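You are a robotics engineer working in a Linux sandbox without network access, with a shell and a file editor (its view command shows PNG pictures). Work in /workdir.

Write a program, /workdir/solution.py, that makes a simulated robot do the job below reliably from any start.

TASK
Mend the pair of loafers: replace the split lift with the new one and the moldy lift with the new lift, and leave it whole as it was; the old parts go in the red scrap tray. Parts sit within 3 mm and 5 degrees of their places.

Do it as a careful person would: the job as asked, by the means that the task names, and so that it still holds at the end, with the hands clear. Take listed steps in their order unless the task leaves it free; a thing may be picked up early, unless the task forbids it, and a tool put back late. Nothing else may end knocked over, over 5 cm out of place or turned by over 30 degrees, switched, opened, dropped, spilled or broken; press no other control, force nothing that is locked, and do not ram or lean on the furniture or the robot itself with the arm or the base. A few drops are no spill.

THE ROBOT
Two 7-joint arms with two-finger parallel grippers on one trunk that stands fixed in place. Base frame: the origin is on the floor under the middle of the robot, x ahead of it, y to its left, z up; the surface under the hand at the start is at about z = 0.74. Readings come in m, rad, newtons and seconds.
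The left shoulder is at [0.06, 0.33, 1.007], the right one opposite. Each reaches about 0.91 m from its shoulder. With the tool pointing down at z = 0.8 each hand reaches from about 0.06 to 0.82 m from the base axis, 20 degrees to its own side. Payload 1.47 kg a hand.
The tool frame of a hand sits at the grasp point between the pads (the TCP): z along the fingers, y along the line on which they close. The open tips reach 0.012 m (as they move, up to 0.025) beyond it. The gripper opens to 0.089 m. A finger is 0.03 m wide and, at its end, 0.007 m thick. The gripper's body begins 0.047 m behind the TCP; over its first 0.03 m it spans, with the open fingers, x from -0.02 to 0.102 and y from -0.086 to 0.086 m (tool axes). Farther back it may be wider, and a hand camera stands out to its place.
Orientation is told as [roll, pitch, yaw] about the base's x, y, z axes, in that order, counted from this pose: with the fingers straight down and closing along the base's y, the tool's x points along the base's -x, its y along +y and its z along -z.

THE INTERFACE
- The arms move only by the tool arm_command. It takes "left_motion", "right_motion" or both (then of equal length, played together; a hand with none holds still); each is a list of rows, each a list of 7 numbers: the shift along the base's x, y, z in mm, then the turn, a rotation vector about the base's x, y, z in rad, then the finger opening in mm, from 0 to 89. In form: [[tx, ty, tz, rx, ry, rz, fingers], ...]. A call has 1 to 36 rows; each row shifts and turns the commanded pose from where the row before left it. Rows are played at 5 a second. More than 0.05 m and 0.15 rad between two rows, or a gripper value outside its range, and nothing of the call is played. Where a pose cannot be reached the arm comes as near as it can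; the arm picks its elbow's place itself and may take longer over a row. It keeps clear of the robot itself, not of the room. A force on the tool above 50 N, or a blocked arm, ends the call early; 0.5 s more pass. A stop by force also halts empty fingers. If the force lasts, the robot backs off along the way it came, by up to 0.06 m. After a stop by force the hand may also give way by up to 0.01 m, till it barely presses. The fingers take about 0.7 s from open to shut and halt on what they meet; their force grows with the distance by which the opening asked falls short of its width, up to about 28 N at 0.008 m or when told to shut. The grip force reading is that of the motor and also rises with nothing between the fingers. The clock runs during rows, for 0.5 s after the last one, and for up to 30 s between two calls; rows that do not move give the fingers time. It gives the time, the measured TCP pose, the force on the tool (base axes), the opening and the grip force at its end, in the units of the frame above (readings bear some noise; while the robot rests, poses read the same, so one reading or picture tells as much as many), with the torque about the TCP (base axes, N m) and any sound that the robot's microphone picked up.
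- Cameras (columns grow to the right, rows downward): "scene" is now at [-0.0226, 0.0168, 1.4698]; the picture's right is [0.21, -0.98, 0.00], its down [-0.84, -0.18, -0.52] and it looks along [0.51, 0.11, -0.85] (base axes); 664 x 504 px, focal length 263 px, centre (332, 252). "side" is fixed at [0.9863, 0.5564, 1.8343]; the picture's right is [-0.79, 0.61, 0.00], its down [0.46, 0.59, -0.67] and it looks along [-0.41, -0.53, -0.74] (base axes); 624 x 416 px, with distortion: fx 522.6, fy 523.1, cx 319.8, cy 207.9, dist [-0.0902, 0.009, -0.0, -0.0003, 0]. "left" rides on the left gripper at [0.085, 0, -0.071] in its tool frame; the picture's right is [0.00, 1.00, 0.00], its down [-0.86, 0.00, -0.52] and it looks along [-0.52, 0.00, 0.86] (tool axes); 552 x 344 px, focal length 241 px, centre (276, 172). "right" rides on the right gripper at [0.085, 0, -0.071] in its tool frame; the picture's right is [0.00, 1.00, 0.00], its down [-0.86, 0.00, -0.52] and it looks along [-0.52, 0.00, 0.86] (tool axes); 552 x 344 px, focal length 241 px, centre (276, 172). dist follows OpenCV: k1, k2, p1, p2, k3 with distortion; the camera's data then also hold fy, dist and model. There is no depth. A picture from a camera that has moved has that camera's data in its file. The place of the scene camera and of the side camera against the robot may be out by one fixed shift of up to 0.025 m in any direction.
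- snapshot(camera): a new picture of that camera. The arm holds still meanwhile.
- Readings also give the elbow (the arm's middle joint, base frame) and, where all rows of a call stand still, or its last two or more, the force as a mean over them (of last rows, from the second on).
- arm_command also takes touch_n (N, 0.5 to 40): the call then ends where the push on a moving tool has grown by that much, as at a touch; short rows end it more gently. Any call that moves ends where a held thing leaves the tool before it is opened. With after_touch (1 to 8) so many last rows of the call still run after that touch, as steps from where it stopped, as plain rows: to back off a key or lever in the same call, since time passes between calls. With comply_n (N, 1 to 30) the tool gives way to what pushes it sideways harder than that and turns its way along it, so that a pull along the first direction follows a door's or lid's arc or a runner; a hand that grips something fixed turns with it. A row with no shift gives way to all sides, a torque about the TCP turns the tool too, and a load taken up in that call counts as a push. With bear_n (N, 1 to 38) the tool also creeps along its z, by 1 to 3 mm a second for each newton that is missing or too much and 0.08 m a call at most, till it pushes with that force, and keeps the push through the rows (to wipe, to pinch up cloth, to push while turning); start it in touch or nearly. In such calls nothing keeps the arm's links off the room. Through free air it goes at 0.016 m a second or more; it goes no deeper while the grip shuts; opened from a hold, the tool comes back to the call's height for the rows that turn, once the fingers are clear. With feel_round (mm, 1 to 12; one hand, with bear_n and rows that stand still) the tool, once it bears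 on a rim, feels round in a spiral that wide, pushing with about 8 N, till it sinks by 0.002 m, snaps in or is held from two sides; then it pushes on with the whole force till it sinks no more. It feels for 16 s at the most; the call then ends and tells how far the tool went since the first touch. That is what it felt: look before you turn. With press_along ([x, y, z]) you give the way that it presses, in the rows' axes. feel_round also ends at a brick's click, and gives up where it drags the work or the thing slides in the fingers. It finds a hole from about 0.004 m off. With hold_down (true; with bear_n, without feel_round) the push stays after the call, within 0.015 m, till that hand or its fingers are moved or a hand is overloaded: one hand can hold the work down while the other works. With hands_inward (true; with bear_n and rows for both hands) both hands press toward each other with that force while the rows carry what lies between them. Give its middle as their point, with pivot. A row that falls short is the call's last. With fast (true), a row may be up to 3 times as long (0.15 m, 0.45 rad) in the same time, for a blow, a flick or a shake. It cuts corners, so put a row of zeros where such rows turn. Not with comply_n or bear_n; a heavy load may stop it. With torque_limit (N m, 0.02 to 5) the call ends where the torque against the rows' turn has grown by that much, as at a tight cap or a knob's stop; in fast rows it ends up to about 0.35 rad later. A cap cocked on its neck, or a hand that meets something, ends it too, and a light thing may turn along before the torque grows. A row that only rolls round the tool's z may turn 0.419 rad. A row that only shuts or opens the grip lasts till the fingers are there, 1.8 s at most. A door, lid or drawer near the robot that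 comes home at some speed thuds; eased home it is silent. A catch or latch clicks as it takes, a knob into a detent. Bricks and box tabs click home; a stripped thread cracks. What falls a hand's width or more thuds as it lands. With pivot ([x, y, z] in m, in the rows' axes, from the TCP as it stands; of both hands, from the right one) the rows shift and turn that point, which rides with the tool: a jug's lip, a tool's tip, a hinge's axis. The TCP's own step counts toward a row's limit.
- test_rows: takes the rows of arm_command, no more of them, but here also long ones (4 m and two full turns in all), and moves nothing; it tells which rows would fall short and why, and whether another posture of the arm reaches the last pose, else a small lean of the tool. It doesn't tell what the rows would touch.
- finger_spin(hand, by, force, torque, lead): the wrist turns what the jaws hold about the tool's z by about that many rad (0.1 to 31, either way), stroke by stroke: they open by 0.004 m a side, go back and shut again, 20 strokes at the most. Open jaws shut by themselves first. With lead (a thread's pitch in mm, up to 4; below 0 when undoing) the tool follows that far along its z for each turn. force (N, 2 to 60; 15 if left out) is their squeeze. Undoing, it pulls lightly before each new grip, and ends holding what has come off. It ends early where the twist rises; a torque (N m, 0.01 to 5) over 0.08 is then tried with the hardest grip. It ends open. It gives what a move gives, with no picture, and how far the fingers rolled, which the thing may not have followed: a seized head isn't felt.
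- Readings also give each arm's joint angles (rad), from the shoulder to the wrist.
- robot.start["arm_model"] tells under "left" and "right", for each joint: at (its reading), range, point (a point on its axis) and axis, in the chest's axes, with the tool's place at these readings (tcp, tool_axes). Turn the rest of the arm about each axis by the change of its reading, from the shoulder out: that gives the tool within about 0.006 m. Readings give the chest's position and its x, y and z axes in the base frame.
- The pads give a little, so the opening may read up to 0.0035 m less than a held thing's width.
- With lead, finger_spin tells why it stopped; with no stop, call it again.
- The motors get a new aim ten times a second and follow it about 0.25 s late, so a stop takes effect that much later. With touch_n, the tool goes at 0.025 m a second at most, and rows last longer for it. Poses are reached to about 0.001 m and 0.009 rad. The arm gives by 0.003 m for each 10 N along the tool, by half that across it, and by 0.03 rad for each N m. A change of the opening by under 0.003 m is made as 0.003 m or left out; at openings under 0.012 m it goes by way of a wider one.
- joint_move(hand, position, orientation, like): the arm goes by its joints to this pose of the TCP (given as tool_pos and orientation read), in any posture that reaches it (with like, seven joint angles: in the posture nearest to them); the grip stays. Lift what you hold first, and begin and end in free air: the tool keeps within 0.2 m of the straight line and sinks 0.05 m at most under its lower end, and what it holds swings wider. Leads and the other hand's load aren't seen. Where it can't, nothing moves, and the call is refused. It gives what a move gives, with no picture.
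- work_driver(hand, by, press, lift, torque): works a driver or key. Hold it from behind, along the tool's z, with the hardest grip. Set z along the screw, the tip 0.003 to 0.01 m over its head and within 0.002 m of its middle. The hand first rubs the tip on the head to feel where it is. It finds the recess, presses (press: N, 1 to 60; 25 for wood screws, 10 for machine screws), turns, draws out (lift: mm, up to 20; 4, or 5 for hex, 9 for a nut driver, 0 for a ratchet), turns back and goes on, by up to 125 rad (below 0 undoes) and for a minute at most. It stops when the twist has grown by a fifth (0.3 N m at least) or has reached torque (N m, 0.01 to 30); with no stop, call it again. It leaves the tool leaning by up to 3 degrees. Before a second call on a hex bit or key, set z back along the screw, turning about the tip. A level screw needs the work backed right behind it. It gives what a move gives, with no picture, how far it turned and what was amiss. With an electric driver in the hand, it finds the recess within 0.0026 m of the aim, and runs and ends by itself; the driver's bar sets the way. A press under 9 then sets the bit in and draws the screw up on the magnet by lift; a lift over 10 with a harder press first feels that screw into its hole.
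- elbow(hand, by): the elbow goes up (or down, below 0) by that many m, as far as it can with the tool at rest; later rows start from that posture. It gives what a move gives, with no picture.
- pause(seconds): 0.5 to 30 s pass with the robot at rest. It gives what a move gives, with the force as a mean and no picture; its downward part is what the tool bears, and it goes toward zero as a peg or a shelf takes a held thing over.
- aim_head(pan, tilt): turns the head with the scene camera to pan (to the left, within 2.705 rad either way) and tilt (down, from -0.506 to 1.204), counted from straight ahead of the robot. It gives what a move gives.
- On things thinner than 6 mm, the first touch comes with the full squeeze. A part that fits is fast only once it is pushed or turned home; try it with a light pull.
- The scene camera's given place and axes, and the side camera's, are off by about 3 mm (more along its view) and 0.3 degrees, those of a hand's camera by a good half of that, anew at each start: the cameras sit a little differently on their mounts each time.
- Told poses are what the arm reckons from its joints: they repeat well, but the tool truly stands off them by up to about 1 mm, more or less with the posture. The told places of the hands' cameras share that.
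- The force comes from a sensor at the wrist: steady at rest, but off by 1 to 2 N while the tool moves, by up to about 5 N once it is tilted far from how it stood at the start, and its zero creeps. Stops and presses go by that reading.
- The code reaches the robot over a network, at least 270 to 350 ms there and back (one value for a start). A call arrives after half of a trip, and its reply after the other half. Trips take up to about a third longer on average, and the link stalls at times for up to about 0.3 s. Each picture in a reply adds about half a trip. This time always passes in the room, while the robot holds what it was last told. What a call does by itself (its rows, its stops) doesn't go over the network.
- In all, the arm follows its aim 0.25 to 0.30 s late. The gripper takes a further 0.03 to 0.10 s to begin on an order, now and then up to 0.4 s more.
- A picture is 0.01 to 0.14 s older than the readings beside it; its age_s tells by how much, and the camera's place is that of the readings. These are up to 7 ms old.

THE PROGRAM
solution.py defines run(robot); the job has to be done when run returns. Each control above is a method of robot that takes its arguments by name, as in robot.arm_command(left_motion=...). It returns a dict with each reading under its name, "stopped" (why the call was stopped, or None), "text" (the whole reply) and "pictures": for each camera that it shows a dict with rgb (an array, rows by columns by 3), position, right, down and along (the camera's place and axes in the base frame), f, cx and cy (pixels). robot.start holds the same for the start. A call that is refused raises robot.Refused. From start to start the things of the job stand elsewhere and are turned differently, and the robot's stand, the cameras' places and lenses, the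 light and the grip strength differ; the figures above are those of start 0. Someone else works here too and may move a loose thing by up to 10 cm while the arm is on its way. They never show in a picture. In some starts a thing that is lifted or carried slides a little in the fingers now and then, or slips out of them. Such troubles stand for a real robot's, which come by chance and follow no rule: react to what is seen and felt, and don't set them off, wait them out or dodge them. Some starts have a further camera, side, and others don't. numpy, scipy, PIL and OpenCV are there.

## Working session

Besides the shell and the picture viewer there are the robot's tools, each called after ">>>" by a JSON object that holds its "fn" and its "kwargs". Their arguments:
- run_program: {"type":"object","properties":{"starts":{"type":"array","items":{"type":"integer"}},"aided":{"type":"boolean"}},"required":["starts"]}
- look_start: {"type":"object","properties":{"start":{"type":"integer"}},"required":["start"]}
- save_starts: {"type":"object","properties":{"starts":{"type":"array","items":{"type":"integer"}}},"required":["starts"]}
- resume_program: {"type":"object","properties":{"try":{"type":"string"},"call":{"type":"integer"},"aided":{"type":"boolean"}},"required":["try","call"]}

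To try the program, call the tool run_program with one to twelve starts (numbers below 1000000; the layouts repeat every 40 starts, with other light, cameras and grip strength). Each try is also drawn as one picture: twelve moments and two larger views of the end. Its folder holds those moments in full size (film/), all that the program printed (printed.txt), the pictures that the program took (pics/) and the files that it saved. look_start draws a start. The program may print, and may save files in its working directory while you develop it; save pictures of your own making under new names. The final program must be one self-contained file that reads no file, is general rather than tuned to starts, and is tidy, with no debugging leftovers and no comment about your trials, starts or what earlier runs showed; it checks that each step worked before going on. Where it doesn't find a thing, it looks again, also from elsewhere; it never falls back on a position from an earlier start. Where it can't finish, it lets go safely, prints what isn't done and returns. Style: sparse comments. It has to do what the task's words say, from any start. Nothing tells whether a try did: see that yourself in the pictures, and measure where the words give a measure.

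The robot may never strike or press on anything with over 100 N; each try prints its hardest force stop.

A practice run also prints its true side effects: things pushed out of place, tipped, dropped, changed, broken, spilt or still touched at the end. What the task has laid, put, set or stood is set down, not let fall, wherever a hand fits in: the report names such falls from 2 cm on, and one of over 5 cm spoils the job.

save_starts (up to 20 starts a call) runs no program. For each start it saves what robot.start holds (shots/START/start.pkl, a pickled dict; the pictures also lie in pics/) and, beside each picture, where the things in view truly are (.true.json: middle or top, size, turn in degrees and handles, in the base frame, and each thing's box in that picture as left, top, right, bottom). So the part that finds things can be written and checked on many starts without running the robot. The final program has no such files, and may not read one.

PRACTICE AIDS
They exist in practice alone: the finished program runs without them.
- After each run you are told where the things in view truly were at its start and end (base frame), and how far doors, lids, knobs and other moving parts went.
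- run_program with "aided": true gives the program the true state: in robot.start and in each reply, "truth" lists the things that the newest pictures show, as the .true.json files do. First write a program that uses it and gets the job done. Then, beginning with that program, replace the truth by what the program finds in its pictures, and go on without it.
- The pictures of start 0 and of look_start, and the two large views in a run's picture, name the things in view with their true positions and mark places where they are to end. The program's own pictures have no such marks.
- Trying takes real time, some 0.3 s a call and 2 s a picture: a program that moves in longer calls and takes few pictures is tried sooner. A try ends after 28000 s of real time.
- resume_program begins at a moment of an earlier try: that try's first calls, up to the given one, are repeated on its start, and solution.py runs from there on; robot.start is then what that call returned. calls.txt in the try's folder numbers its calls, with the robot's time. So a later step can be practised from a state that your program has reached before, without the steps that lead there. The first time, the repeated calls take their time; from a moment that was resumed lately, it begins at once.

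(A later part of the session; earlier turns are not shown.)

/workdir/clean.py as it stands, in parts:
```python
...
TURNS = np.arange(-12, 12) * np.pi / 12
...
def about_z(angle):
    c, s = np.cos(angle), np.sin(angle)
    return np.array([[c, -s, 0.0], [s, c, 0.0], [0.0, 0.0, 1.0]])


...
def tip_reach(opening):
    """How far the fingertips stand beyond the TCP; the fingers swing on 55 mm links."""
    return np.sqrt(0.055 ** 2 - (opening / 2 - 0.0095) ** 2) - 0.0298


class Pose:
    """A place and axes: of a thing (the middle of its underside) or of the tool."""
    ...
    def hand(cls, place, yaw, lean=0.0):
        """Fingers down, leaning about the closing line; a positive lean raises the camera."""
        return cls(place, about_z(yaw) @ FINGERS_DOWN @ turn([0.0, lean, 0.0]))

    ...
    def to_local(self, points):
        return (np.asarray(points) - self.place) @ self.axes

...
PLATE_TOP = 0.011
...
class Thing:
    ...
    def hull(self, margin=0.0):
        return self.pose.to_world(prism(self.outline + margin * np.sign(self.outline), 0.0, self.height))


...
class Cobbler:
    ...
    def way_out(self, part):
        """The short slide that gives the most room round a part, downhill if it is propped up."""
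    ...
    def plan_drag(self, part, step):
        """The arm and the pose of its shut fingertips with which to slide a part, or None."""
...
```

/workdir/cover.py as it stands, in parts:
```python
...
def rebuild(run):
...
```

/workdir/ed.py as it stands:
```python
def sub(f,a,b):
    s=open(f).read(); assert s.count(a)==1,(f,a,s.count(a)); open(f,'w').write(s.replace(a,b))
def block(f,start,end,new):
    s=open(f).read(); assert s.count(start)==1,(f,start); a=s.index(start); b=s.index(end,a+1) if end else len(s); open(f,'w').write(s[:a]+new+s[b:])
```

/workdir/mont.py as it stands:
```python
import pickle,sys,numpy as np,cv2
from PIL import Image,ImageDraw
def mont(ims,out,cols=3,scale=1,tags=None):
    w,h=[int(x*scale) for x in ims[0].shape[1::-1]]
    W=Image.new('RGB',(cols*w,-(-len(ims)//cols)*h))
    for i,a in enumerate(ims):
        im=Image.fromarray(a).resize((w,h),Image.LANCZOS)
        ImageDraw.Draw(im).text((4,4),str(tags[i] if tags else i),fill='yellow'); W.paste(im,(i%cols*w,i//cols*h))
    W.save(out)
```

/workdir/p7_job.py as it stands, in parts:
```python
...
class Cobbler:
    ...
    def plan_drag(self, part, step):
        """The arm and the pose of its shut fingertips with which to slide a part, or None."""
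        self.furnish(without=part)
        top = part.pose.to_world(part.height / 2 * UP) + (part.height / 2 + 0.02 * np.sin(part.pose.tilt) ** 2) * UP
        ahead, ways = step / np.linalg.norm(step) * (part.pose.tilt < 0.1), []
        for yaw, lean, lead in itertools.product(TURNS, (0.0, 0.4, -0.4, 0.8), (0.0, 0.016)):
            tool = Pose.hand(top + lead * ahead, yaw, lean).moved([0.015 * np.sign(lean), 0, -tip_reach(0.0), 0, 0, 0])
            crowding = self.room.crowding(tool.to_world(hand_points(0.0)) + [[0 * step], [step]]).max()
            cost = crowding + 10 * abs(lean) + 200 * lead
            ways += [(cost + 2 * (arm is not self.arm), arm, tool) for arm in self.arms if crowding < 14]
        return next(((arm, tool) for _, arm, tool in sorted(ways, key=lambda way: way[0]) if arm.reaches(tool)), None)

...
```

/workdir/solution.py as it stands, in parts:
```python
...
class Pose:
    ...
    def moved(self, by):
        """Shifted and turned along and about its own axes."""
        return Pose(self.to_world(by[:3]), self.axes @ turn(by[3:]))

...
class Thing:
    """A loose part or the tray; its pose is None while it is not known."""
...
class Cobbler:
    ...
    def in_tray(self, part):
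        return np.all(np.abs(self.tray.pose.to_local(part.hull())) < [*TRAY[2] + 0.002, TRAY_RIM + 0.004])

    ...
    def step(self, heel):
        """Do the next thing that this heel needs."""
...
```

>>> {"fn": "run_program", "kwargs": {"starts": [28,29,30,31,32,33,34,35,36,37,38,39], "aided": false}}

```text
start 28: the program ran to its end; ended at 567 s after 312 calls; force stops 0; side effects: none; picture: runs/029_start28/film.png
truly, at the start (base frame, m): new lift middle [0.57, 0.074, 0.744], turned -105.0 degrees; brown lift middle [0.528, -0.038, 0.851], turned -180.0 degrees; new lift middle [0.531, 0.164, 0.744], turned -67.0 degrees; brown lift middle [0.392, -0.038, 0.851], turned -180.0 degrees; black heel cap middle [0.528, -0.038, 0.861], turned -180.0 degrees; black heel cap middle [0.392, -0.038, 0.861], turned -180.0 degrees; split lift middle [0.528, -0.038, 0.842], turned -180.0 degrees; moldy lift middle [0.392, -0.038, 0.842], turned -180.0 degrees; red scrap tray top [0.35, 0.12, 0.744], turned -180.0 degrees; red scrap tray middle [0.35, 0.12, 0.752], turned -180.0 degrees; leaflet middle [0.51, -0.346, 0.873], turned 175.0 degrees
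truly, at the end (base frame, m): new lift middle [0.392, -0.038, 0.842], turned -180.0 degrees; brown lift middle [0.528, -0.038, 0.851], turned -180.0 degrees; new lift middle [0.528, -0.038, 0.842], turned -180.0 degrees; brown lift middle [0.392, -0.038, 0.851], turned -180.0 degrees; black heel cap middle [0.528, -0.038, 0.861], turned -179.0 degrees; black heel cap middle [0.392, -0.038, 0.861], turned -179.0 degrees; split lift middle [0.374, 0.122, 0.748], turned 180.0 degrees; moldy lift middle [0.316, 0.119, 0.748], turned 179.0 degrees; red scrap tray top [0.346, 0.12, 0.744], turned 180.0 degrees; red scrap tray middle [0.346, 0.12, 0.752], turned 180.0 degrees; leaflet middle [0.51, -0.346, 0.873], turned 175.0 degrees; sign mast middle [0.765, -0.1, 0.834], turned 0.0 degrees; medium post middle [0.745, -0.025, 0.778], turned -180.0 degrees
Both loafers are mended and the old lifts are in the tray.

start 29: the program ran to its end; ended at 540 s after 302 calls; force stops 0; side effects: none; picture: runs/029_start29/film.png
truly, at the start (base frame, m): new lift middle [0.688, 0.047, 0.744], turned 17.0 degrees; brown lift middle [0.578, -0.038, 0.851], turned 180.0 degrees; new lift middle [0.691, -0.121, 0.744], turned -156.0 degrees; brown lift middle [0.442, -0.038, 0.851], turned 180.0 degrees; black heel cap middle [0.578, -0.038, 0.861], turned 180.0 degrees; black heel cap middle [0.442, -0.038, 0.861], turned 180.0 degrees; split lift middle [0.578, -0.038, 0.842], turned 180.0 degrees; moldy lift middle [0.442, -0.038, 0.842], turned 180.0 degrees; red scrap tray top [0.485, 0.105, 0.744], turned 11.0 degrees; red scrap tray middle [0.485, 0.105, 0.752], turned 11.0 degrees; leaflet middle [0.588, -0.331, 0.873], turned -177.0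 degrees
truly, at the end (base frame, m): new lift middle [0.578, -0.038, 0.842], turned 180.0 degrees; brown lift middle [0.578, -0.038, 0.851], turned 180.0 degrees; new lift middle [0.442, -0.038, 0.842], turned 180.0 degrees; brown lift middle [0.442, -0.038, 0.851], turned 180.0 degrees; black heel cap middle [0.578, -0.038, 0.861], turned 179.0 degrees; black heel cap middle [0.442, -0.038, 0.861], turned 180.0 degrees; split lift middle [0.508, 0.109, 0.748], turned -169.0 degrees; moldy lift middle [0.452, 0.097, 0.748], turned -169.0 degrees; red scrap tray top [0.482, 0.104, 0.744], turned 11.0 degrees; red scrap tray middle [0.482, 0.104, 0.752], turned 11.0 degrees; leaflet middle [0.588, -0.331, 0.873], turned -177.0 degrees; sign mast middle [0.815, -0.1, 0.834], turned 0.0 degrees; medium post middle [0.795, -0.025, 0.778], turned -180.0 degrees
Both loafers are mended and the old lifts are in the tray.

start 30: the program ran to its end; ended at 627 s after 347 calls; force stops 0; side effects: none; picture: runs/029_start30/film.png
truly, at the start (base frame, m): new lift middle [0.676, 0.115, 0.744], turned 9.0 degrees; brown lift middle [0.577, 0.099, 0.851], turned -135.0 degrees; new lift middle [0.575, 0.26, 0.744], turned -157.0 degrees; brown lift middle [0.481, 0.003, 0.851], turned -135.0 degrees; black heel cap middle [0.577, 0.099, 0.861], turned -135.0 degrees; black heel cap middle [0.481, 0.003, 0.861], turned -135.0 degrees; split lift middle [0.577, 0.099, 0.842], turned -135.0 degrees; moldy lift middle [0.481, 0.003, 0.842], turned -135.0 degrees; red scrap tray top [0.339, 0.085, 0.744], turned -135.0 degrees; red scrap tray middle [0.339, 0.085, 0.752], turned -135.0 degrees; leaflet middle [0.771, -0.112, 0.873], turned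 -126.0 degrees; pink baby loafer middle [0.623, 0.347, 0.765], turned -131.0 degrees
truly, at the end (base frame, m): new lift middle [0.481, 0.003, 0.842], turned -135.0 degrees; brown lift middle [0.577, 0.099, 0.851], turned -135.0 degrees; new lift middle [0.577, 0.099, 0.842], turned -134.0 degrees; brown lift middle [0.481, 0.003, 0.851], turned -135.0 degrees; black heel cap middle [0.577, 0.099, 0.861], turned -135.0 degrees; black heel cap middle [0.481, 0.003, 0.861], turned -135.0 degrees; split lift middle [0.322, 0.066, 0.748], turned -135.0 degrees; moldy lift middle [0.365, 0.104, 0.748], turned 46.0 degrees; red scrap tray top [0.34, 0.086, 0.744], turned -135.0 degrees; red scrap tray middle [0.34, 0.086, 0.752], turned -135.0 degrees; leaflet middle [0.771, -0.112, 0.873], turned -126.0 degrees; sign mast middle [0.788, 0.223, 0.834], turned 45.0 degrees; medium post middle [0.721, 0.262, 0.778], turned -135.0 degrees
Both loafers are mended and the old lifts are in the tray.

start 31: the program ran to its end; ended at 505 s after 299 calls; force stops 0; side effects: none; picture: runs/029_start31/film.png
truly, at the start (base frame, m): new lift middle [0.744, -0.002, 0.744], turned 162.0 degrees; brown lift middle [0.628, -0.038, 0.851], turned 180.0 degrees; new lift middle [0.662, 0.1, 0.744], turned 170.0 degrees; brown lift middle [0.492, -0.038, 0.851], turned 180.0 degrees; black heel cap middle [0.628, -0.038, 0.861], turned 180.0 degrees; black heel cap middle [0.492, -0.038, 0.861], turned 180.0 degrees; split lift middle [0.628, -0.038, 0.842], turned 180.0 degrees; moldy lift middle [0.492, -0.038, 0.842], turned 180.0 degrees; red scrap tray top [0.45, 0.12, 0.744], turned -180.0 degrees; red scrap tray middle [0.45, 0.12,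 0.752], turned -180.0 degrees; leaflet middle [0.562, -0.322, 0.873], turned -177.0 degrees
truly, at the end (base frame, m): new lift middle [0.492, -0.038, 0.842], turned 179.0 degrees; brown lift middle [0.628, -0.038, 0.851], turned 180.0 degrees; new lift middle [0.628, -0.038, 0.842], turned 179.0 degrees; brown lift middle [0.492, -0.038, 0.851], turned 180.0 degrees; black heel cap middle [0.628, -0.038, 0.861], turned 179.0 degrees; black heel cap middle [0.492, -0.038, 0.861], turned -180.0 degrees; split lift middle [0.425, 0.122, 0.748], turned -180.0 degrees; moldy lift middle [0.482, 0.123, 0.748], turned -178.0 degrees; red scrap tray top [0.453, 0.12, 0.744], turned -180.0 degrees; red scrap tray middle [0.453, 0.12, 0.752], turned -180.0 degrees; leaflet middle [0.562, -0.322, 0.873], turned -177.0 degrees; sign mast middle [0.865, -0.1, 0.834], turned 0.0 degrees; medium post middle [0.845, -0.025, 0.778], turned -180.0 degrees
Both loafers are mended and the old lifts are in the tray.

start 32: the program ran to its end; ended at 623 s after 343 calls; force stops 0; side effects: none; picture: runs/029_start32/film.png
truly, at the start (base frame, m): new lift middle [0.701, 0.116, 0.744], turned -7.0 degrees; brown lift middle [0.578, -0.038, 0.851], turned 180.0 degrees; brown lift middle [0.442, -0.038, 0.851], turned 180.0 degrees; black heel cap middle [0.578, -0.038, 0.861], turned 180.0 degrees; black heel cap middle [0.442, -0.038, 0.861], turned 180.0 degrees; split lift middle [0.578, -0.038, 0.842], turned 180.0 degrees; moldy lift middle [0.442, -0.038, 0.842], turned 180.0 degrees; red scrap tray top [0.489, 0.122, 0.744], turned -146.0 degrees; leaflet middle [0.597, -0.366, 0.873], turned -179.0 degrees; red scrap tray middle [0.489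, 0.122, 0.752], turned -146.0 degrees
truly, at the end (base frame, m): new lift middle [0.578, -0.038, 0.842], turned 180.0 degrees; brown lift middle [0.578, -0.038, 0.851], turned 179.0 degrees; new lift middle [0.442, -0.038, 0.842], turned -180.0 degrees; brown lift middle [0.442, -0.038, 0.851], turned 179.0 degrees; black heel cap middle [0.578, -0.038, 0.861], turned -180.0 degrees; black heel cap middle [0.442, -0.038, 0.861], turned 180.0 degrees; split lift middle [0.468, 0.11, 0.748], turned -145.0 degrees; moldy lift middle [0.515, 0.143, 0.748], turned -143.0 degrees; red scrap tray top [0.491, 0.123, 0.744], turned -145.0 degrees; red scrap tray middle [0.491, 0.123, 0.752], turned -145.0 degrees; leaflet middle [0.597, -0.366, 0.873], turned -179.0 degrees; sign mast middle [0.815, -0.1, 0.834], turned 0.0 degrees; medium post middle [0.795, -0.025, 0.778], turned -180.0 degrees
Both loafers are mended and the old lifts are in the tray.

start 33: the program ran to its end; ended at 546 s after 302 calls; force stops 0; side effects: none; picture: runs/029_start33/film.png
truly, at the start (base frame, m): new lift middle [0.689, -0.045, 0.744], turned -165.0 degrees; brown lift middle [0.578, -0.038, 0.851], turned -180.0 degrees; new lift middle [0.534, 0.139, 0.744], turned 65.0 degrees; brown lift middle [0.442, -0.038, 0.851], turned -180.0 degrees; black heel cap middle [0.578, -0.038, 0.861], turned -180.0 degrees; black heel cap middle [0.442, -0.038, 0.861], turned -180.0 degrees; split lift middle [0.578, -0.038, 0.842], turned -180.0 degrees; moldy lift middle [0.442, -0.038, 0.842], turned -180.0 degrees; red scrap tray top [0.4, 0.12, 0.744], turned -180.0 degrees; leaflet middle [0.588, -0.35, 0.873], turned -175.0 degrees; red scrap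 tray middle [0.4, 0.12, 0.752], turned -180.0 degrees
truly, at the end (base frame, m): new lift middle [0.442, -0.038, 0.842], turned 180.0 degrees; brown lift middle [0.578, -0.038, 0.851], turned 180.0 degrees; new lift middle [0.578, -0.038, 0.842], turned 180.0 degrees; brown lift middle [0.442, -0.038, 0.851], turned -180.0 degrees; black heel cap middle [0.578, -0.038, 0.861], turned -180.0 degrees; black heel cap middle [0.442, -0.038, 0.861], turned -180.0 degrees; split lift middle [0.377, 0.124, 0.748], turned 180.0 degrees; moldy lift middle [0.433, 0.122, 0.748], turned -179.0 degrees; red scrap tray top [0.403, 0.12, 0.744], turned -180.0 degrees; red scrap tray middle [0.403, 0.12, 0.752], turned -180.0 degrees; leaflet middle [0.588, -0.35, 0.873], turned -175.0 degrees; sign mast middle [0.815, -0.1, 0.834], turned 0.0 degrees; medium post middle [0.795, -0.025, 0.778], turned -180.0 degrees
Both loafers are mended and the old lifts are in the tray.

start 34: the program ran to its end; ended at 646 s after 351 calls; force stops 0; side effects: none; picture: runs/029_start34/film.png
truly, at the start (base frame, m): new lift middle [0.768, -0.163, 0.744], turned -4.0 degrees; brown lift middle [0.628, -0.138, 0.851], turned -180.0 degrees; new lift middle [0.685, -0.025, 0.744], turned -14.0 degrees; brown lift middle [0.492, -0.138, 0.851], turned -180.0 degrees; black heel cap middle [0.628, -0.138, 0.861], turned -180.0 degrees; black heel cap middle [0.492, -0.138, 0.861], turned -180.0 degrees; split lift middle [0.628, -0.138, 0.842], turned -180.0 degrees; moldy lift middle [0.492, -0.138, 0.842], turned -180.0 degrees; red scrap tray top [0.45, 0.02, 0.744], turned -180.0 degrees; leaflet middle [0.585, -0.462, 0.873], turned 178.0 degrees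; red scrap tray middle [0.45, 0.02, 0.752], turned -180.0 degrees
truly, at the end (base frame, m): new lift middle [0.492, -0.138, 0.842], turned -180.0 degrees; brown lift middle [0.628, -0.138, 0.851], turned -180.0 degrees; new lift middle [0.628, -0.137, 0.842], turned 180.0 degrees; brown lift middle [0.493, -0.138, 0.851], turned 180.0 degrees; black heel cap middle [0.628, -0.138, 0.861], turned 180.0 degrees; black heel cap middle [0.492, -0.138, 0.861], turned -179.0 degrees; split lift middle [0.426, 0.023, 0.748], turned 179.0 degrees; moldy lift middle [0.483, 0.022, 0.748], turned -179.0 degrees; red scrap tray top [0.453, 0.02, 0.744], turned -180.0 degrees; red scrap tray middle [0.453, 0.02, 0.752], turned -180.0 degrees; leaflet middle [0.585, -0.462, 0.873], turned 178.0 degrees; sign mast middle [0.865, -0.2, 0.834], turned 0.0 degrees; medium post middle [0.845, -0.125, 0.778], turned -180.0 degrees
Both loafers are mended and the old lifts are in the tray.

start 35: the program ran to its end; ended at 563 s after 315 calls; force stops 0; side effects: none; picture: runs/029_start35/film.png
truly, at the start (base frame, m): new lift middle [0.558, 0.067, 0.744], turned -26.0 degrees; brown lift middle [0.528, -0.088, 0.851], turned -180.0 degrees; new lift middle [0.658, -0.073, 0.744], turned 153.0 degrees; brown lift middle [0.392, -0.088, 0.851], turned -180.0 degrees; black heel cap middle [0.528, -0.088, 0.861], turned -180.0 degrees; black heel cap middle [0.392, -0.088, 0.861], turned -180.0 degrees; split lift middle [0.528, -0.088, 0.842], turned -180.0 degrees; moldy lift middle [0.392, -0.088, 0.842], turned -180.0 degrees; red scrap tray top [0.35, 0.07, 0.744], turned -180.0 degrees; leaflet middle [0.521, -0.374, 0.873], turned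 -169.0 degrees; red scrap tray middle [0.35, 0.07, 0.752], turned -180.0 degrees; sign mast middle [0.765, -0.15, 0.834], turned 0.0 degrees; medium post middle [0.745, -0.075, 0.778], turned -180.0 degrees
truly, at the end (base frame, m): new lift middle [0.529, -0.088, 0.842], turned -180.0 degrees; brown lift middle [0.528, -0.088, 0.851], turned -180.0 degrees; new lift middle [0.392, -0.088, 0.842], turned -180.0 degrees; brown lift middle [0.392, -0.088, 0.851], turned -180.0 degrees; black heel cap middle [0.528, -0.088, 0.861], turned -180.0 degrees; black heel cap middle [0.392, -0.088, 0.861], turned -180.0 degrees; split lift middle [0.375, 0.072, 0.748], turned 180.0 degrees; moldy lift middle [0.317, 0.073, 0.748], turned 179.0 degrees; red scrap tray top [0.348, 0.07, 0.744], turned 180.0 degrees; red scrap tray middle [0.348, 0.07, 0.752], turned 180.0 degrees; leaflet middle [0.521, -0.374, 0.873], turned -169.0 degrees; sign mast middle [0.765, -0.15, 0.834], turned 0.0 degrees; medium post middle [0.745, -0.075, 0.778], turned -180.0 degrees
Both loafers are mended and the old lifts are in the tray.

start 36: the program ran to its end; ended at 619 s after 342 calls; force stops 0; side effects: none; picture: runs/029_start36/film.png
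truly, at the start (base frame, m): new lift middle [0.721, -0.005, 0.744], turned -3.0 degrees; brown lift middle [0.578, -0.038, 0.851], turned 180.0 degrees; new lift middle [0.353, -0.051, 0.744], turned 130.0 degrees; brown lift middle [0.442, -0.038, 0.851], turned 180.0 degrees; black heel cap middle [0.578, -0.038, 0.861], turned 180.0 degrees; black heel cap middle [0.442, -0.038, 0.861], turned 180.0 degrees; split lift middle [0.578, -0.038, 0.842], turned 180.0 degrees; moldy lift middle [0.442, -0.038, 0.842], turned 180.0 degrees; red scrap tray top [0.4, 0.12, 0.744], turned -180.0 degrees; leaflet middle [0.574, -0.314, 0.873], turned 180.0 degrees; red scrap tray middle [0.4, 0.12, 0.752], turned -180.0 degrees; sign mast middle [0.815, -0.1, 0.834], turned 0.0 degrees
truly, at the end (base frame, m): new lift middle [0.442, -0.038, 0.842], turned 180.0 degrees; brown lift middle [0.578, -0.038, 0.851], turned -180.0 degrees; new lift middle [0.578, -0.038, 0.842], turned 180.0 degrees; brown lift middle [0.442, -0.038, 0.851], turned -180.0 degrees; black heel cap middle [0.578, -0.038, 0.861], turned 180.0 degrees; black heel cap middle [0.442, -0.038, 0.861], turned -179.0 degrees; split lift middle [0.376, 0.122, 0.748], turned 179.0 degrees; moldy lift middle [0.433, 0.123, 0.748], turned -179.0 degrees; red scrap tray top [0.403, 0.12, 0.744], turned -180.0 degrees; red scrap tray middle [0.403, 0.12, 0.752], turned -180.0 degrees; leaflet middle [0.574, -0.314, 0.873], turned 180.0 degrees; sign mast middle [0.815, -0.1, 0.834], turned 0.0 degrees; medium post middle [0.795, -0.025, 0.778], turned -180.0 degrees
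Setback: the brown lift is not where it was.
Both loafers are mended and the old lifts are in the tray.

start 37: the program ran to its end; ended at 535 s after 300 calls; force stops 0; side effects: none; picture: runs/029_start37/film.png
truly, at the start (base frame, m): new lift middle [0.758, 0.075, 0.744], turned 81.0 degrees; brown lift middle [0.628, -0.088, 0.851], turned -180.0 degrees; new lift middle [0.593, 0.085, 0.744], turned 101.0 degrees; brown lift middle [0.492, -0.088, 0.851], turned -180.0 degrees; black heel cap middle [0.628, -0.088, 0.861], turned -180.0 degrees; black heel cap middle [0.492, -0.088, 0.861], turned -180.0 degrees; split lift middle [0.628, -0.088, 0.842], turned -180.0 degrees; moldy lift middle [0.492, -0.088, 0.842], turned -180.0 degrees; red scrap tray top [0.45, 0.07, 0.744], turned -180.0 degrees; red scrap tray middle [0.45, 0.07, 0.752], turned -180.0 degrees; leaflet middle [0.597, -0.378, 0.873], turned 172.0 degrees
truly, at the end (base frame, m): new lift middle [0.492, -0.088, 0.842], turned 180.0 degrees; brown lift middle [0.628, -0.088, 0.851], turned -180.0 degrees; new lift middle [0.628, -0.088, 0.842], turned 180.0 degrees; brown lift middle [0.492, -0.088, 0.851], turned -180.0 degrees; black heel cap middle [0.628, -0.088, 0.861], turned 180.0 degrees; black heel cap middle [0.492, -0.088, 0.861], turned -180.0 degrees; split lift middle [0.427, 0.073, 0.748], turned 178.0 degrees; moldy lift middle [0.483, 0.07, 0.748], turned -179.0 degrees; red scrap tray top [0.453, 0.07, 0.744], turned -180.0 degrees; red scrap tray middle [0.453, 0.07, 0.752], turned -180.0 degrees; leaflet middle [0.597, -0.378, 0.873], turned 172.0 degrees; sign mast middle [0.865, -0.15, 0.834], turned 0.0 degrees; medium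 post middle [0.845, -0.075, 0.778], turned -180.0 degrees
Both loafers are mended and the old lifts are in the tray.

start 38: the program ran to its end; ended at 595 s after 318 calls; force stops 0; side effects: none; picture: runs/029_start38/film.png
truly, at the start (base frame, m): new lift middle [0.52, -0.083, 0.744], turned -56.0 degrees; brown lift middle [0.528, -0.188, 0.851], turned -180.0 degrees; new lift middle [0.616, -0.052, 0.744], turned 106.0 degrees; brown lift middle [0.392, -0.188, 0.851], turned -180.0 degrees; black heel cap middle [0.528, -0.188, 0.861], turned -180.0 degrees; black heel cap middle [0.392, -0.188, 0.861], turned -180.0 degrees; split lift middle [0.528, -0.188, 0.842], turned -180.0 degrees; moldy lift middle [0.392, -0.188, 0.842], turned -180.0 degrees; red scrap tray top [0.35, -0.03, 0.744], turned -180.0 degrees; red scrap tray middle [0.35, -0.03, 0.752], turned -180.0 degrees; pink baby loafer middle [0.736, -0.045, 0.765], turned -176.0 degrees; leaflet middle [0.557, -0.472, 0.873], turned -170.0 degrees
truly, at the end (base frame, m): new lift middle [0.392, -0.188, 0.842], turned 180.0 degrees; brown lift middle [0.528, -0.188, 0.851], turned -180.0 degrees; new lift middle [0.528, -0.188, 0.842], turned 180.0 degrees; brown lift middle [0.392, -0.188, 0.851], turned 180.0 degrees; black heel cap middle [0.528, -0.188, 0.861], turned -179.0 degrees; black heel cap middle [0.392, -0.188, 0.861], turned -180.0 degrees; split lift middle [0.323, -0.028, 0.748], turned 180.0 degrees; moldy lift middle [0.383, -0.03, 0.748], turned -180.0 degrees; red scrap tray top [0.352, -0.03, 0.744], turned -180.0 degrees; red scrap tray middle [0.352, -0.03, 0.752], turned -180.0 degrees; leaflet middle [0.557, -0.472, 0.873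], turned -170.0 degrees; sign mast middle [0.765, -0.25, 0.834], turned 0.0 degrees; medium post middle [0.745, -0.175, 0.778], turned -180.0 degrees
Both loafers are mended and the old lifts are in the tray.

start 39: the program ran to its end; ended at 536 s after 292 calls; force stops 0; side effects: none; picture: runs/029_start39/film.png
truly, at the start (base frame, m): new lift middle [0.617, 0.17, 0.744], turned 6.0 degrees; brown lift middle [0.578, -0.038, 0.851], turned -180.0 degrees; new lift middle [0.655, 0.009, 0.744], turned -78.0 degrees; brown lift middle [0.442, -0.038, 0.851], turned -180.0 degrees; black heel cap middle [0.578, -0.038, 0.861], turned -180.0 degrees; black heel cap middle [0.442, -0.038, 0.861], turned -180.0 degrees; split lift middle [0.578, -0.038, 0.842], turned -180.0 degrees; moldy lift middle [0.442, -0.038, 0.842], turned -180.0 degrees; red scrap tray top [0.4, 0.12, 0.744], turned -180.0 degrees; leaflet middle [0.552, -0.347, 0.873], turned -173.0 degrees; red scrap tray middle [0.4, 0.12, 0.752], turned -180.0 degrees
truly, at the end (base frame, m): new lift middle [0.578, -0.038, 0.842], turned 179.0 degrees; brown lift middle [0.578, -0.038, 0.851], turned -180.0 degrees; new lift middle [0.442, -0.038, 0.842], turned 180.0 degrees; brown lift middle [0.443, -0.038, 0.851], turned -180.0 degrees; black heel cap middle [0.578, -0.038, 0.861], turned -180.0 degrees; black heel cap middle [0.442, -0.038, 0.861], turned -180.0 degrees; split lift middle [0.374, 0.122, 0.748], turned 180.0 degrees; moldy lift middle [0.431, 0.124, 0.748], turned -179.0 degrees; red scrap tray top [0.401, 0.12, 0.744], turned -180.0 degrees; red scrap tray middle [0.401, 0.12, 0.752], turned -180.0 degrees; leaflet middle [0.552,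 -0.347, 0.873], turned -173.0 degrees; sign mast middle [0.815, -0.1, 0.834], turned 0.0 degrees; medium post middle [0.795, -0.025, 0.778], turned -180.0 degrees
Both loafers are mended and the old lifts are in the tray.
```

View /workdir/runs/029_start36/film.png

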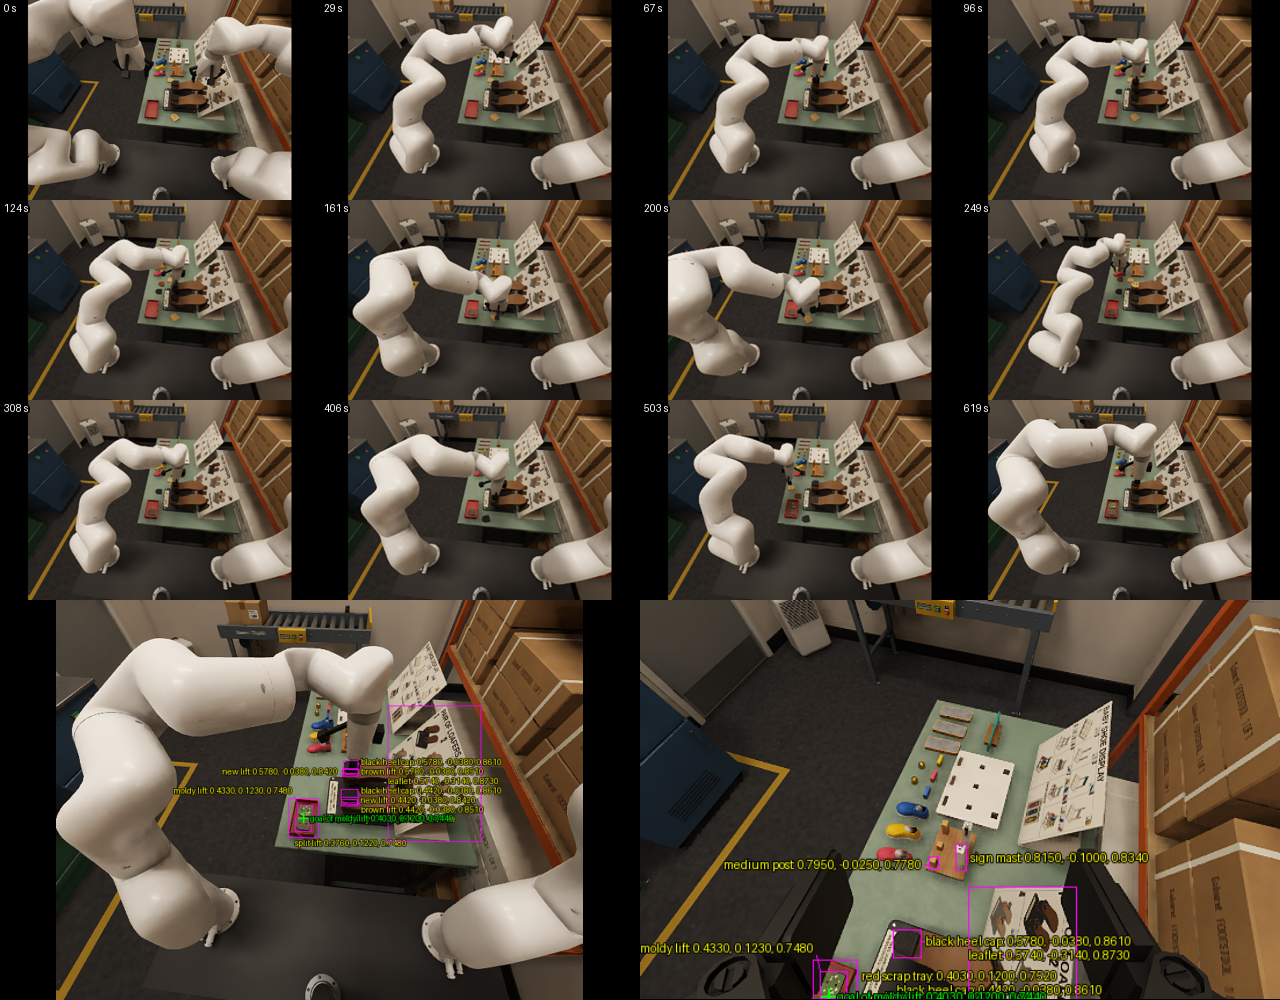

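```bash
cd /workdir && mkdir -p bak/final && cp p?_*.py solution.py bak/final/ && cmp solution.py runs/029_start36/solution.py && echo same && cat > t.py <<'E'
from cover import *
c=rebuild('025_start63'); T=c.tray.pose
for name,m in (('flat in end',[.043,.01,.004,0,0,1]),('on first lift',[0,0,.013,0,0,0]),('on rim',[.06,.03,.024,0,0,0]),('beside',[0,.08,0,0,0,0])):
    print(name,c.in_tray(Thing('moldy lift',T.moved(m))))
c.scrapped={'split lift':Thing('split lift',T.moved([-.026,0,.004,0,0,np.pi/2]))}
p=Thing('moldy lift',T.moved([.04,.01,.004,0,0,1])); c.loose.append(p); c.step(c.heels[1]); print(list(c.scrapped),p in c.loose)
E
python t.py
```

```text
same
flat in end False
on first lift True
on rim False
beside FalseTraceback (most recent call last):
  File "/workdir/t.py", line 6, in <module>
    p=Thing('moldy lift',T.moved([.04,.01,.004,0,0,1])); c.loose.append(p); c.step(c.heels[1]); print(list(c.scrapped),p in c.loose)
                                                                            ~~~~~~^^^^^^^^^^^^
  File "p7_job.py", line 592, in step
    self.pick_up(strays[:1], heel)
    ~~~~~~~~~~~~^^^^^^^^^^^^^^^^^^
  File "p7_job.py", line 268, in pick_up
    if awkward and self.drag(part, self.way_out(part)):
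                   ~~~~~~~~~^^^^^^^^^^^^^^^^^^^^^^^^^^
  File "p7_job.py", line 337, in drag
    arm.fingers(0.0)
    ~~~~~~~~~~~^^^^^
  File "p2_arm.py", line 78, in fingers
    self.play([self.aim] * 4)
    ~~~~~~~~~^^^^^^^^^^^^^^^^
  File "p2_arm.py", line 49, in play
    self.state = self.robot.arm_command(**{f"{self.name}_motion": rows}, **options)
                 ^^^^^^^^^^^^^^^^^^^^^^
AttributeError: type object 'R' has no attribute 'arm_command'
```

>>> {"fn": "run_program", "kwargs": {"starts": [82,85,87,101], "aided": true}}

```text
start 82: the program ran to its end; ended at 699 s after 382 calls; force stops 0; side effects: none; picture: runs/030_start82/film.png
truly, at the start (base frame, m): new lift middle [0.697, 0.098, 0.744], turned -151.0 degrees; brown lift middle [0.578, -0.038, 0.851], turned -180.0 degrees; new lift middle [0.665, -0.037, 0.744], turned -138.0 degrees; brown lift middle [0.442, -0.038, 0.851], turned -180.0 degrees; black heel cap middle [0.578, -0.038, 0.861], turned -180.0 degrees; black heel cap middle [0.442, -0.038, 0.861], turned -180.0 degrees; split lift middle [0.578, -0.038, 0.842], turned -180.0 degrees; moldy lift middle [0.442, -0.038, 0.842], turned -180.0 degrees; red scrap tray top [0.4, 0.12, 0.744], turned -180.0 degrees; leaflet middle [0.512, -0.372, 0.873], turned -179.0 degrees; red scrap tray middle [0.4, 0.12, 0.752], turned -180.0 degrees
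truly, at the end (base frame, m): new lift middle [0.578, -0.038, 0.842], turned -180.0 degrees; brown lift middle [0.578, -0.038, 0.851], turned 180.0 degrees; new lift middle [0.442, -0.038, 0.842], turned 180.0 degrees; brown lift middle [0.442, -0.038, 0.851], turned 180.0 degrees; black heel cap middle [0.578, -0.038, 0.861], turned 180.0 degrees; black heel cap middle [0.442, -0.038, 0.861], turned -179.0 degrees; split lift middle [0.377, 0.123, 0.748], turned 179.0 degrees; moldy lift middle [0.434, 0.124, 0.748], turned -179.0 degrees; red scrap tray top [0.403, 0.12, 0.744], turned -180.0 degrees; red scrap tray middle [0.403, 0.12, 0.752], turned -180.0 degrees; leaflet middle [0.512, -0.372, 0.873], turned -179.0 degrees; sign mast middle [0.815, -0.1, 0.834], turned 0.0 degrees; medium post middle [0.795, -0.025, 0.778], turned -180.0 degrees
Setback: the new lift is not where it was.
Both loafers are mended and the old lifts are in the tray.

start 85: the program ran to its end; ended at 1378 s after 686 calls; force stops 0; side effects: none; picture: runs/030_start85/film.png
truly, at the start (base frame, m): new lift middle [0.706, -0.029, 0.744], turned 72.0 degrees; brown lift middle [0.578, -0.188, 0.851], turned -180.0 degrees; new lift middle [0.718, -0.197, 0.744], turned 176.0 degrees; brown lift middle [0.442, -0.188, 0.851], turned -180.0 degrees; black heel cap middle [0.578, -0.188, 0.861], turned -180.0 degrees; black heel cap middle [0.442, -0.188, 0.861], turned -180.0 degrees; split lift middle [0.578, -0.188, 0.842], turned -180.0 degrees; moldy lift middle [0.442, -0.188, 0.842], turned -180.0 degrees; red scrap tray top [0.482, -0.027, 0.744], turned 178.0 degrees; red scrap tray middle [0.482, -0.027, 0.752], turned 178.0 degrees
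truly, at the end (base frame, m): new lift middle [0.578, -0.188, 0.842], turned -180.0 degrees; brown lift middle [0.579, -0.188, 0.851], turned -180.0 degrees; new lift middle [0.521, -0.176, 0.756], turned -21.0 degrees; brown lift middle [0.347, -0.031, 0.744], turned 180.0 degrees; black heel cap middle [0.578, -0.188, 0.861], turned -180.0 degrees; black heel cap middle [0.339, -0.111, 0.745], turned -180.0 degrees; split lift middle [0.459, -0.027, 0.748], turned 178.0 degrees; moldy lift middle [0.516, -0.026, 0.748], turned 179.0 degrees; red scrap tray top [0.485, -0.027, 0.744], turned 178.0 degrees; sign mast middle [0.815, -0.25, 0.834], turned 0.0 degrees; sign mast middle [0.88, -0.25, 0.834], turned -180.0 degrees; medium post middle [0.795, -0.175, 0.778], turned -180.0 degrees; leaflet middle [0.548, -0.5, 0.873], turned -174.0 degrees; short post middle [0.85, -0.175, 0.768], turned -180.0 degrees; long post middle [0.905, -0.175, 0.788], turned -180.0 degrees; pink baby loafer middle [0.793, -0.042, 0.765], turned -164.0 degrees
Setback: a part slipped out of the right hand.
Setback: something is in the way of the heel cap.
Setback: the fingers missed the heel cap.
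Setback: a part slipped out of the right hand.
Setback: a part slipped out of the left hand.
Setback: something is in the way of the new lift.
Setback: something is in the way of the new lift.
Setback: the new lift cannot be gripped where it lies.
Setback: the new lift cannot be gripped where it lies.
Setback: the new lift cannot be gripped where it lies.
Setback: the new lift cannot be gripped where it lies.
Setback: the new lift cannot be gripped where it lies.
Setback: the new lift cannot be gripped where it lies.
Setback: the new lift cannot be gripped where it lies.
Setback: the new lift cannot be gripped where it lies.
Setback: the new lift cannot be gripped where it lies.
Setback: the new lift cannot be gripped where it lies.
Setback: the new lift cannot be gripped where it lies.
Setback: the new lift cannot be gripped where it lies.
Not done: the heel with the moldy lift is not mended.

start 87: the program ran to its end; ended at 758 s after 411 calls; force stops 0; side effects: none; picture: runs/030_start87/film.png
truly, at the start (base frame, m): new lift middle [0.707, -0.119, 0.744], turned 166.0 degrees; brown lift middle [0.578, -0.088, 0.851], turned -180.0 degrees; new lift middle [0.357, -0.075, 0.744], turned 144.0 degrees; brown lift middle [0.442, -0.088, 0.851], turned -180.0 degrees; black heel cap middle [0.578, -0.088, 0.861], turned -180.0 degrees; black heel cap middle [0.442, -0.088, 0.861], turned -180.0 degrees; split lift middle [0.578, -0.088, 0.842], turned -180.0 degrees; moldy lift middle [0.442, -0.088, 0.842], turned -180.0 degrees; red scrap tray top [0.4, 0.07, 0.744], turned -180.0 degrees; red scrap tray middle [0.4, 0.07, 0.752], turned -180.0 degrees; leaflet middle [0.536, -0.414, 0.873], turned 179.0 degrees
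truly, at the end (base frame, m): new lift middle [0.442, -0.088, 0.842], turned 180.0 degrees; brown lift middle [0.578, -0.088, 0.851], turned -180.0 degrees; new lift middle [0.578, -0.088, 0.842], turned -180.0 degrees; brown lift middle [0.442, -0.088, 0.851], turned -180.0 degrees; black heel cap middle [0.578, -0.088, 0.861], turned -180.0 degrees; black heel cap middle [0.442, -0.088, 0.861], turned -180.0 degrees; split lift middle [0.376, 0.068, 0.748], turned 180.0 degrees; moldy lift middle [0.434, 0.072, 0.748], turned -179.0 degrees; red scrap tray top [0.403, 0.07, 0.744], turned -180.0 degrees; red scrap tray middle [0.403, 0.07, 0.752], turned -180.0 degrees; leaflet middle [0.536, -0.414, 0.873], turned 179.0 degrees; sign mast middle [0.815, -0.15, 0.834], turned 0.0 degrees; medium post middle [0.795, -0.075, 0.778], turned -180.0 degrees
Setback: the new lift is not where it was.
Setback: a part slipped out of the right hand.
Both loafers are mended and the old lifts are in the tray.

start 101: the program ran to its end; ended at 575 s after 322 calls; force stops 0; side effects: none; picture: runs/030_start101/film.png
truly, at the start (base frame, m): new lift middle [0.685, -0.09, 0.744], turned 89.0 degrees; brown lift middle [0.578, -0.088, 0.851], turned -180.0 degrees; new lift middle [0.602, 0.045, 0.744], turned -160.0 degrees; brown lift middle [0.442, -0.088, 0.851], turned -180.0 degrees; black heel cap middle [0.578, -0.088, 0.861], turned -180.0 degrees; black heel cap middle [0.442, -0.088, 0.861], turned -180.0 degrees; split lift middle [0.578, -0.088, 0.842], turned -180.0 degrees; moldy lift middle [0.442, -0.088, 0.842], turned -180.0 degrees; red scrap tray top [0.4, 0.07, 0.744], turned -180.0 degrees; red scrap tray middle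 [0.4, 0.07, 0.752], turned -180.0 degrees; leaflet middle [0.551, -0.394, 0.873], turned 174.0 degrees
truly, at the end (base frame, m): new lift middle [0.442, -0.088, 0.842], turned 180.0 degrees; brown lift middle [0.578, -0.088, 0.851], turned 180.0 degrees; new lift middle [0.578, -0.088, 0.842], turned -179.0 degrees; brown lift middle [0.442, -0.088, 0.851], turned -180.0 degrees; black heel cap middle [0.578, -0.088, 0.861], turned -180.0 degrees; black heel cap middle [0.442, -0.088, 0.861], turned 180.0 degrees; split lift middle [0.377, 0.074, 0.748], turned -180.0 degrees; moldy lift middle [0.434, 0.073, 0.748], turned -178.0 degrees; red scrap tray top [0.403, 0.07, 0.744], turned -180.0 degrees; red scrap tray middle [0.403, 0.07, 0.752], turned -180.0 degrees; leaflet middle [0.551, -0.394, 0.873], turned 174.0 degrees; sign mast middle [0.815, -0.15, 0.834], turned 0.0 degrees; medium post middle [0.795, -0.075, 0.778], turned -180.0 degrees
Both loafers are mended and the old lifts are in the tray.
```

```bash
cd /workdir && cat > t.py <<'E'
from cover import *
c=rebuild('025_start63'); T=c.tray.pose; rng=np.random.default_rng(0); n=k=0
while n<200:
    p=Thing('moldy lift',T.moved([rng.uniform(-.05,.05),rng.uniform(-.02,.02),.004,0,0,rng.uniform(0,6.3)]))
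    if np.all(np.abs(T.to_local(p.hull())[:,:2])<[.072,.042]): n+=1; k+=c.in_tray(p)
print('valid poses counted as in the tray',k,'of',n)
c.scrapped={'split lift':Thing('split lift',T.moved([-.026,0,.004,0,0,np.pi/2]))}
p=Thing('moldy lift',T.moved([.042,.01,.004,0,0,0])); c.loose.append(p); c.step(c.heels[1]); print(list(c.scrapped),p in c.loose)
for run in ('024_start85','025_start44'):
  c=rebuild(run)
  for y in (-.02,-.005,.012,.03):
    out=[]
    for x in (-.012,0,.011):
        part=Thing('new lift',c.stand.moved([x,y,PLATE_TOP,0,0,2.78])); s=c.way_out(part); pl=np.linalg.norm(s)>.006 and c.plan_drag(part,s)
        out.append(f"{np.round(1000*s@c.stand.axes)[:2]} {pl and round(pl[1].lean,1)}")
    print(run,y,' | '.join(out))
E
python t.py; ls runs/030_start85/pics | tail -5; ls runs/030_start85/pics | wc -l
```

```text
valid poses counted as in the tray 200 of 200
The moldy lift fell into the tray and stays there: the fingers do not fit round it.
['split lift', 'moldy lift'] False
024_start85 -0.02 [ 4. 36.] None | [-8. 36.] None | [-12.  32.] None
024_start85 -0.005 [12. 32.] None | [ 0. 36.] None | [-8. 36.] None
024_start85 0.012 [ 8. 36.] None | [ 0. 36.] 0.8 | [-8. 36.] None
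024_start85 0.03 [-4. 36.] 0.8 | [ 0. 36.] 0.8 | [-8. 36.] 0.8
025_start44 -0.02 [11. 34.] None | [-3. 37.] None | [-11.  34.] None
025_start44 -0.005 [11. 34.] None | [ 3. 37.] None | [-3. 37.] None
025_start44 0.012 [11. 34.] None | [ 3. 37.] None | [ 3. 37.] None
025_start44 0.03 [-3. 37.] 0.8 | [-3. 37.] 0.8 | [-11.  34.] 0.8
740_right.png
742_right.json
742_right.png
744_right.json
744_right.png
430
```

```bash
cd /workdir && python - <<'E'
from ed import *
f='p7_job.py'
sub(f,'''        for yaw, lean, lead in itertools.product(TURNS, (0.0, 0.4, -0.4, 0.8), (0.0, 0.016)):
            tool = Pose.hand(top + lead * ahead, yaw, lean).moved([0.015 * np.sign(lean), 0, -tip_reach(0.0), 0, 0, 0])
''','''        leads = [0 * ahead, *(0.019 * about_z(angle) @ ahead for angle in (0.0, -0.3, 0.3, -0.6, 0.6, -0.9, 0.9))]
        for yaw, lean, lead in itertools.product(self.stand.yaw + TURNS, (0.0, 0.4, -0.4, 0.8, 1.05), leads):
            tool = Pose.hand(top + lead, yaw, lean).moved([0.015 * np.sign(lean), 0, -tip_reach(0.0), 0, 0, 0])
''')
sub(f,'10 * abs(lean) + 200 * lead','10 * abs(lean) + 200 * np.linalg.norm(lead)')
E
cat > t.py <<'E'
from cover import *
for run in ('024_start85','025_start44','025_start49','025_start52'):
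  c=rebuild(run)
  for y in (-.035,-.02,-.005,.012):
    out=[]
    for x in (-.012,0,.011):
        part=Thing('new lift',c.stand.moved([x,y,PLATE_TOP,0,0,2.78])); s=c.way_out(part); pl=np.linalg.norm(s)>.006 and c.plan_drag(part,s)
        out.append(f"{np.round(1000*s@c.stand.axes)[:2]} {pl and (pl[0].name[0],round(float(pl[1].lean),2))}")
    print(run,y,' | '.join(out))
E
python t.py; python - <<'E'
from mont import *
import glob,cv2,numpy as np
fs=sorted(glob.glob('runs/030_start85/pics/*_right.png')+glob.glob('runs/030_start85/pics/*_left.png'))[-13:]
cv2.imwrite('v/a.png',np.vstack([np.hstack([cv2.imread(f) for f in fs[k:k+2]]) for k in (2,9)]))
E
```

```text
024_start85 -0.035 [ 0. 32.] None | [ 0. 36.] None | [-8. 36.] None
024_start85 -0.02 [ 4. 36.] None | [-8. 36.] None | [-12.  32.] None
024_start85 -0.005 [12. 32.] None | [ 0. 36.] None | [-8. 36.] None
024_start85 0.012 [ 8. 36.] ('l', 1.05) | [ 0. 36.] ('l', 1.05) | [-8. 36.] ('l', 1.05)
025_start44 -0.035 [-0. 28.] None | [-0. 34.] None | [-6. 28.] None
025_start44 -0.02 [11. 34.] None | [-3. 37.] None | [-11.  34.] None
025_start44 -0.005 [11. 34.] None | [ 3. 37.] None | [-3. 37.] None
025_start44 0.012 [11. 34.] ('r', 1.05) | [ 3. 37.] ('r', 1.05) | [ 3. 37.] ('r', 1.05)
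025_start49 -0.035 [ 0. 36.] None | [ 0. 36.] None | [-8. 36.] None
025_start49 -0.02 [ 8. 36.] None | [-4. 36.] None | [-12.  32.] None
025_start49 -0.005 [12. 32.] None | [ 4. 36.] None | [-8. 36.] None
025_start49 0.012 [ 8. 36.] ('l', 1.05) | [ 0. 36.] ('l', 1.05) | [-8. 36.] ('l', 1.05)
025_start52 -0.035 [ 0. 32.] None | [ 0. 36.] None | [-8. 36.] None
025_start52 -0.02 [ 4. 36.] None | [-8. 36.] None | [-16.  32.] None
025_start52 -0.005 [12. 32.] None | [ 0. 36.] None | [-8. 36.] None
025_start52 0.012 [ 8. 36.] ('l', 1.05) | [ 0. 36.] ('l', 1.05) | [-8. 36.] ('l', 1.05)
```

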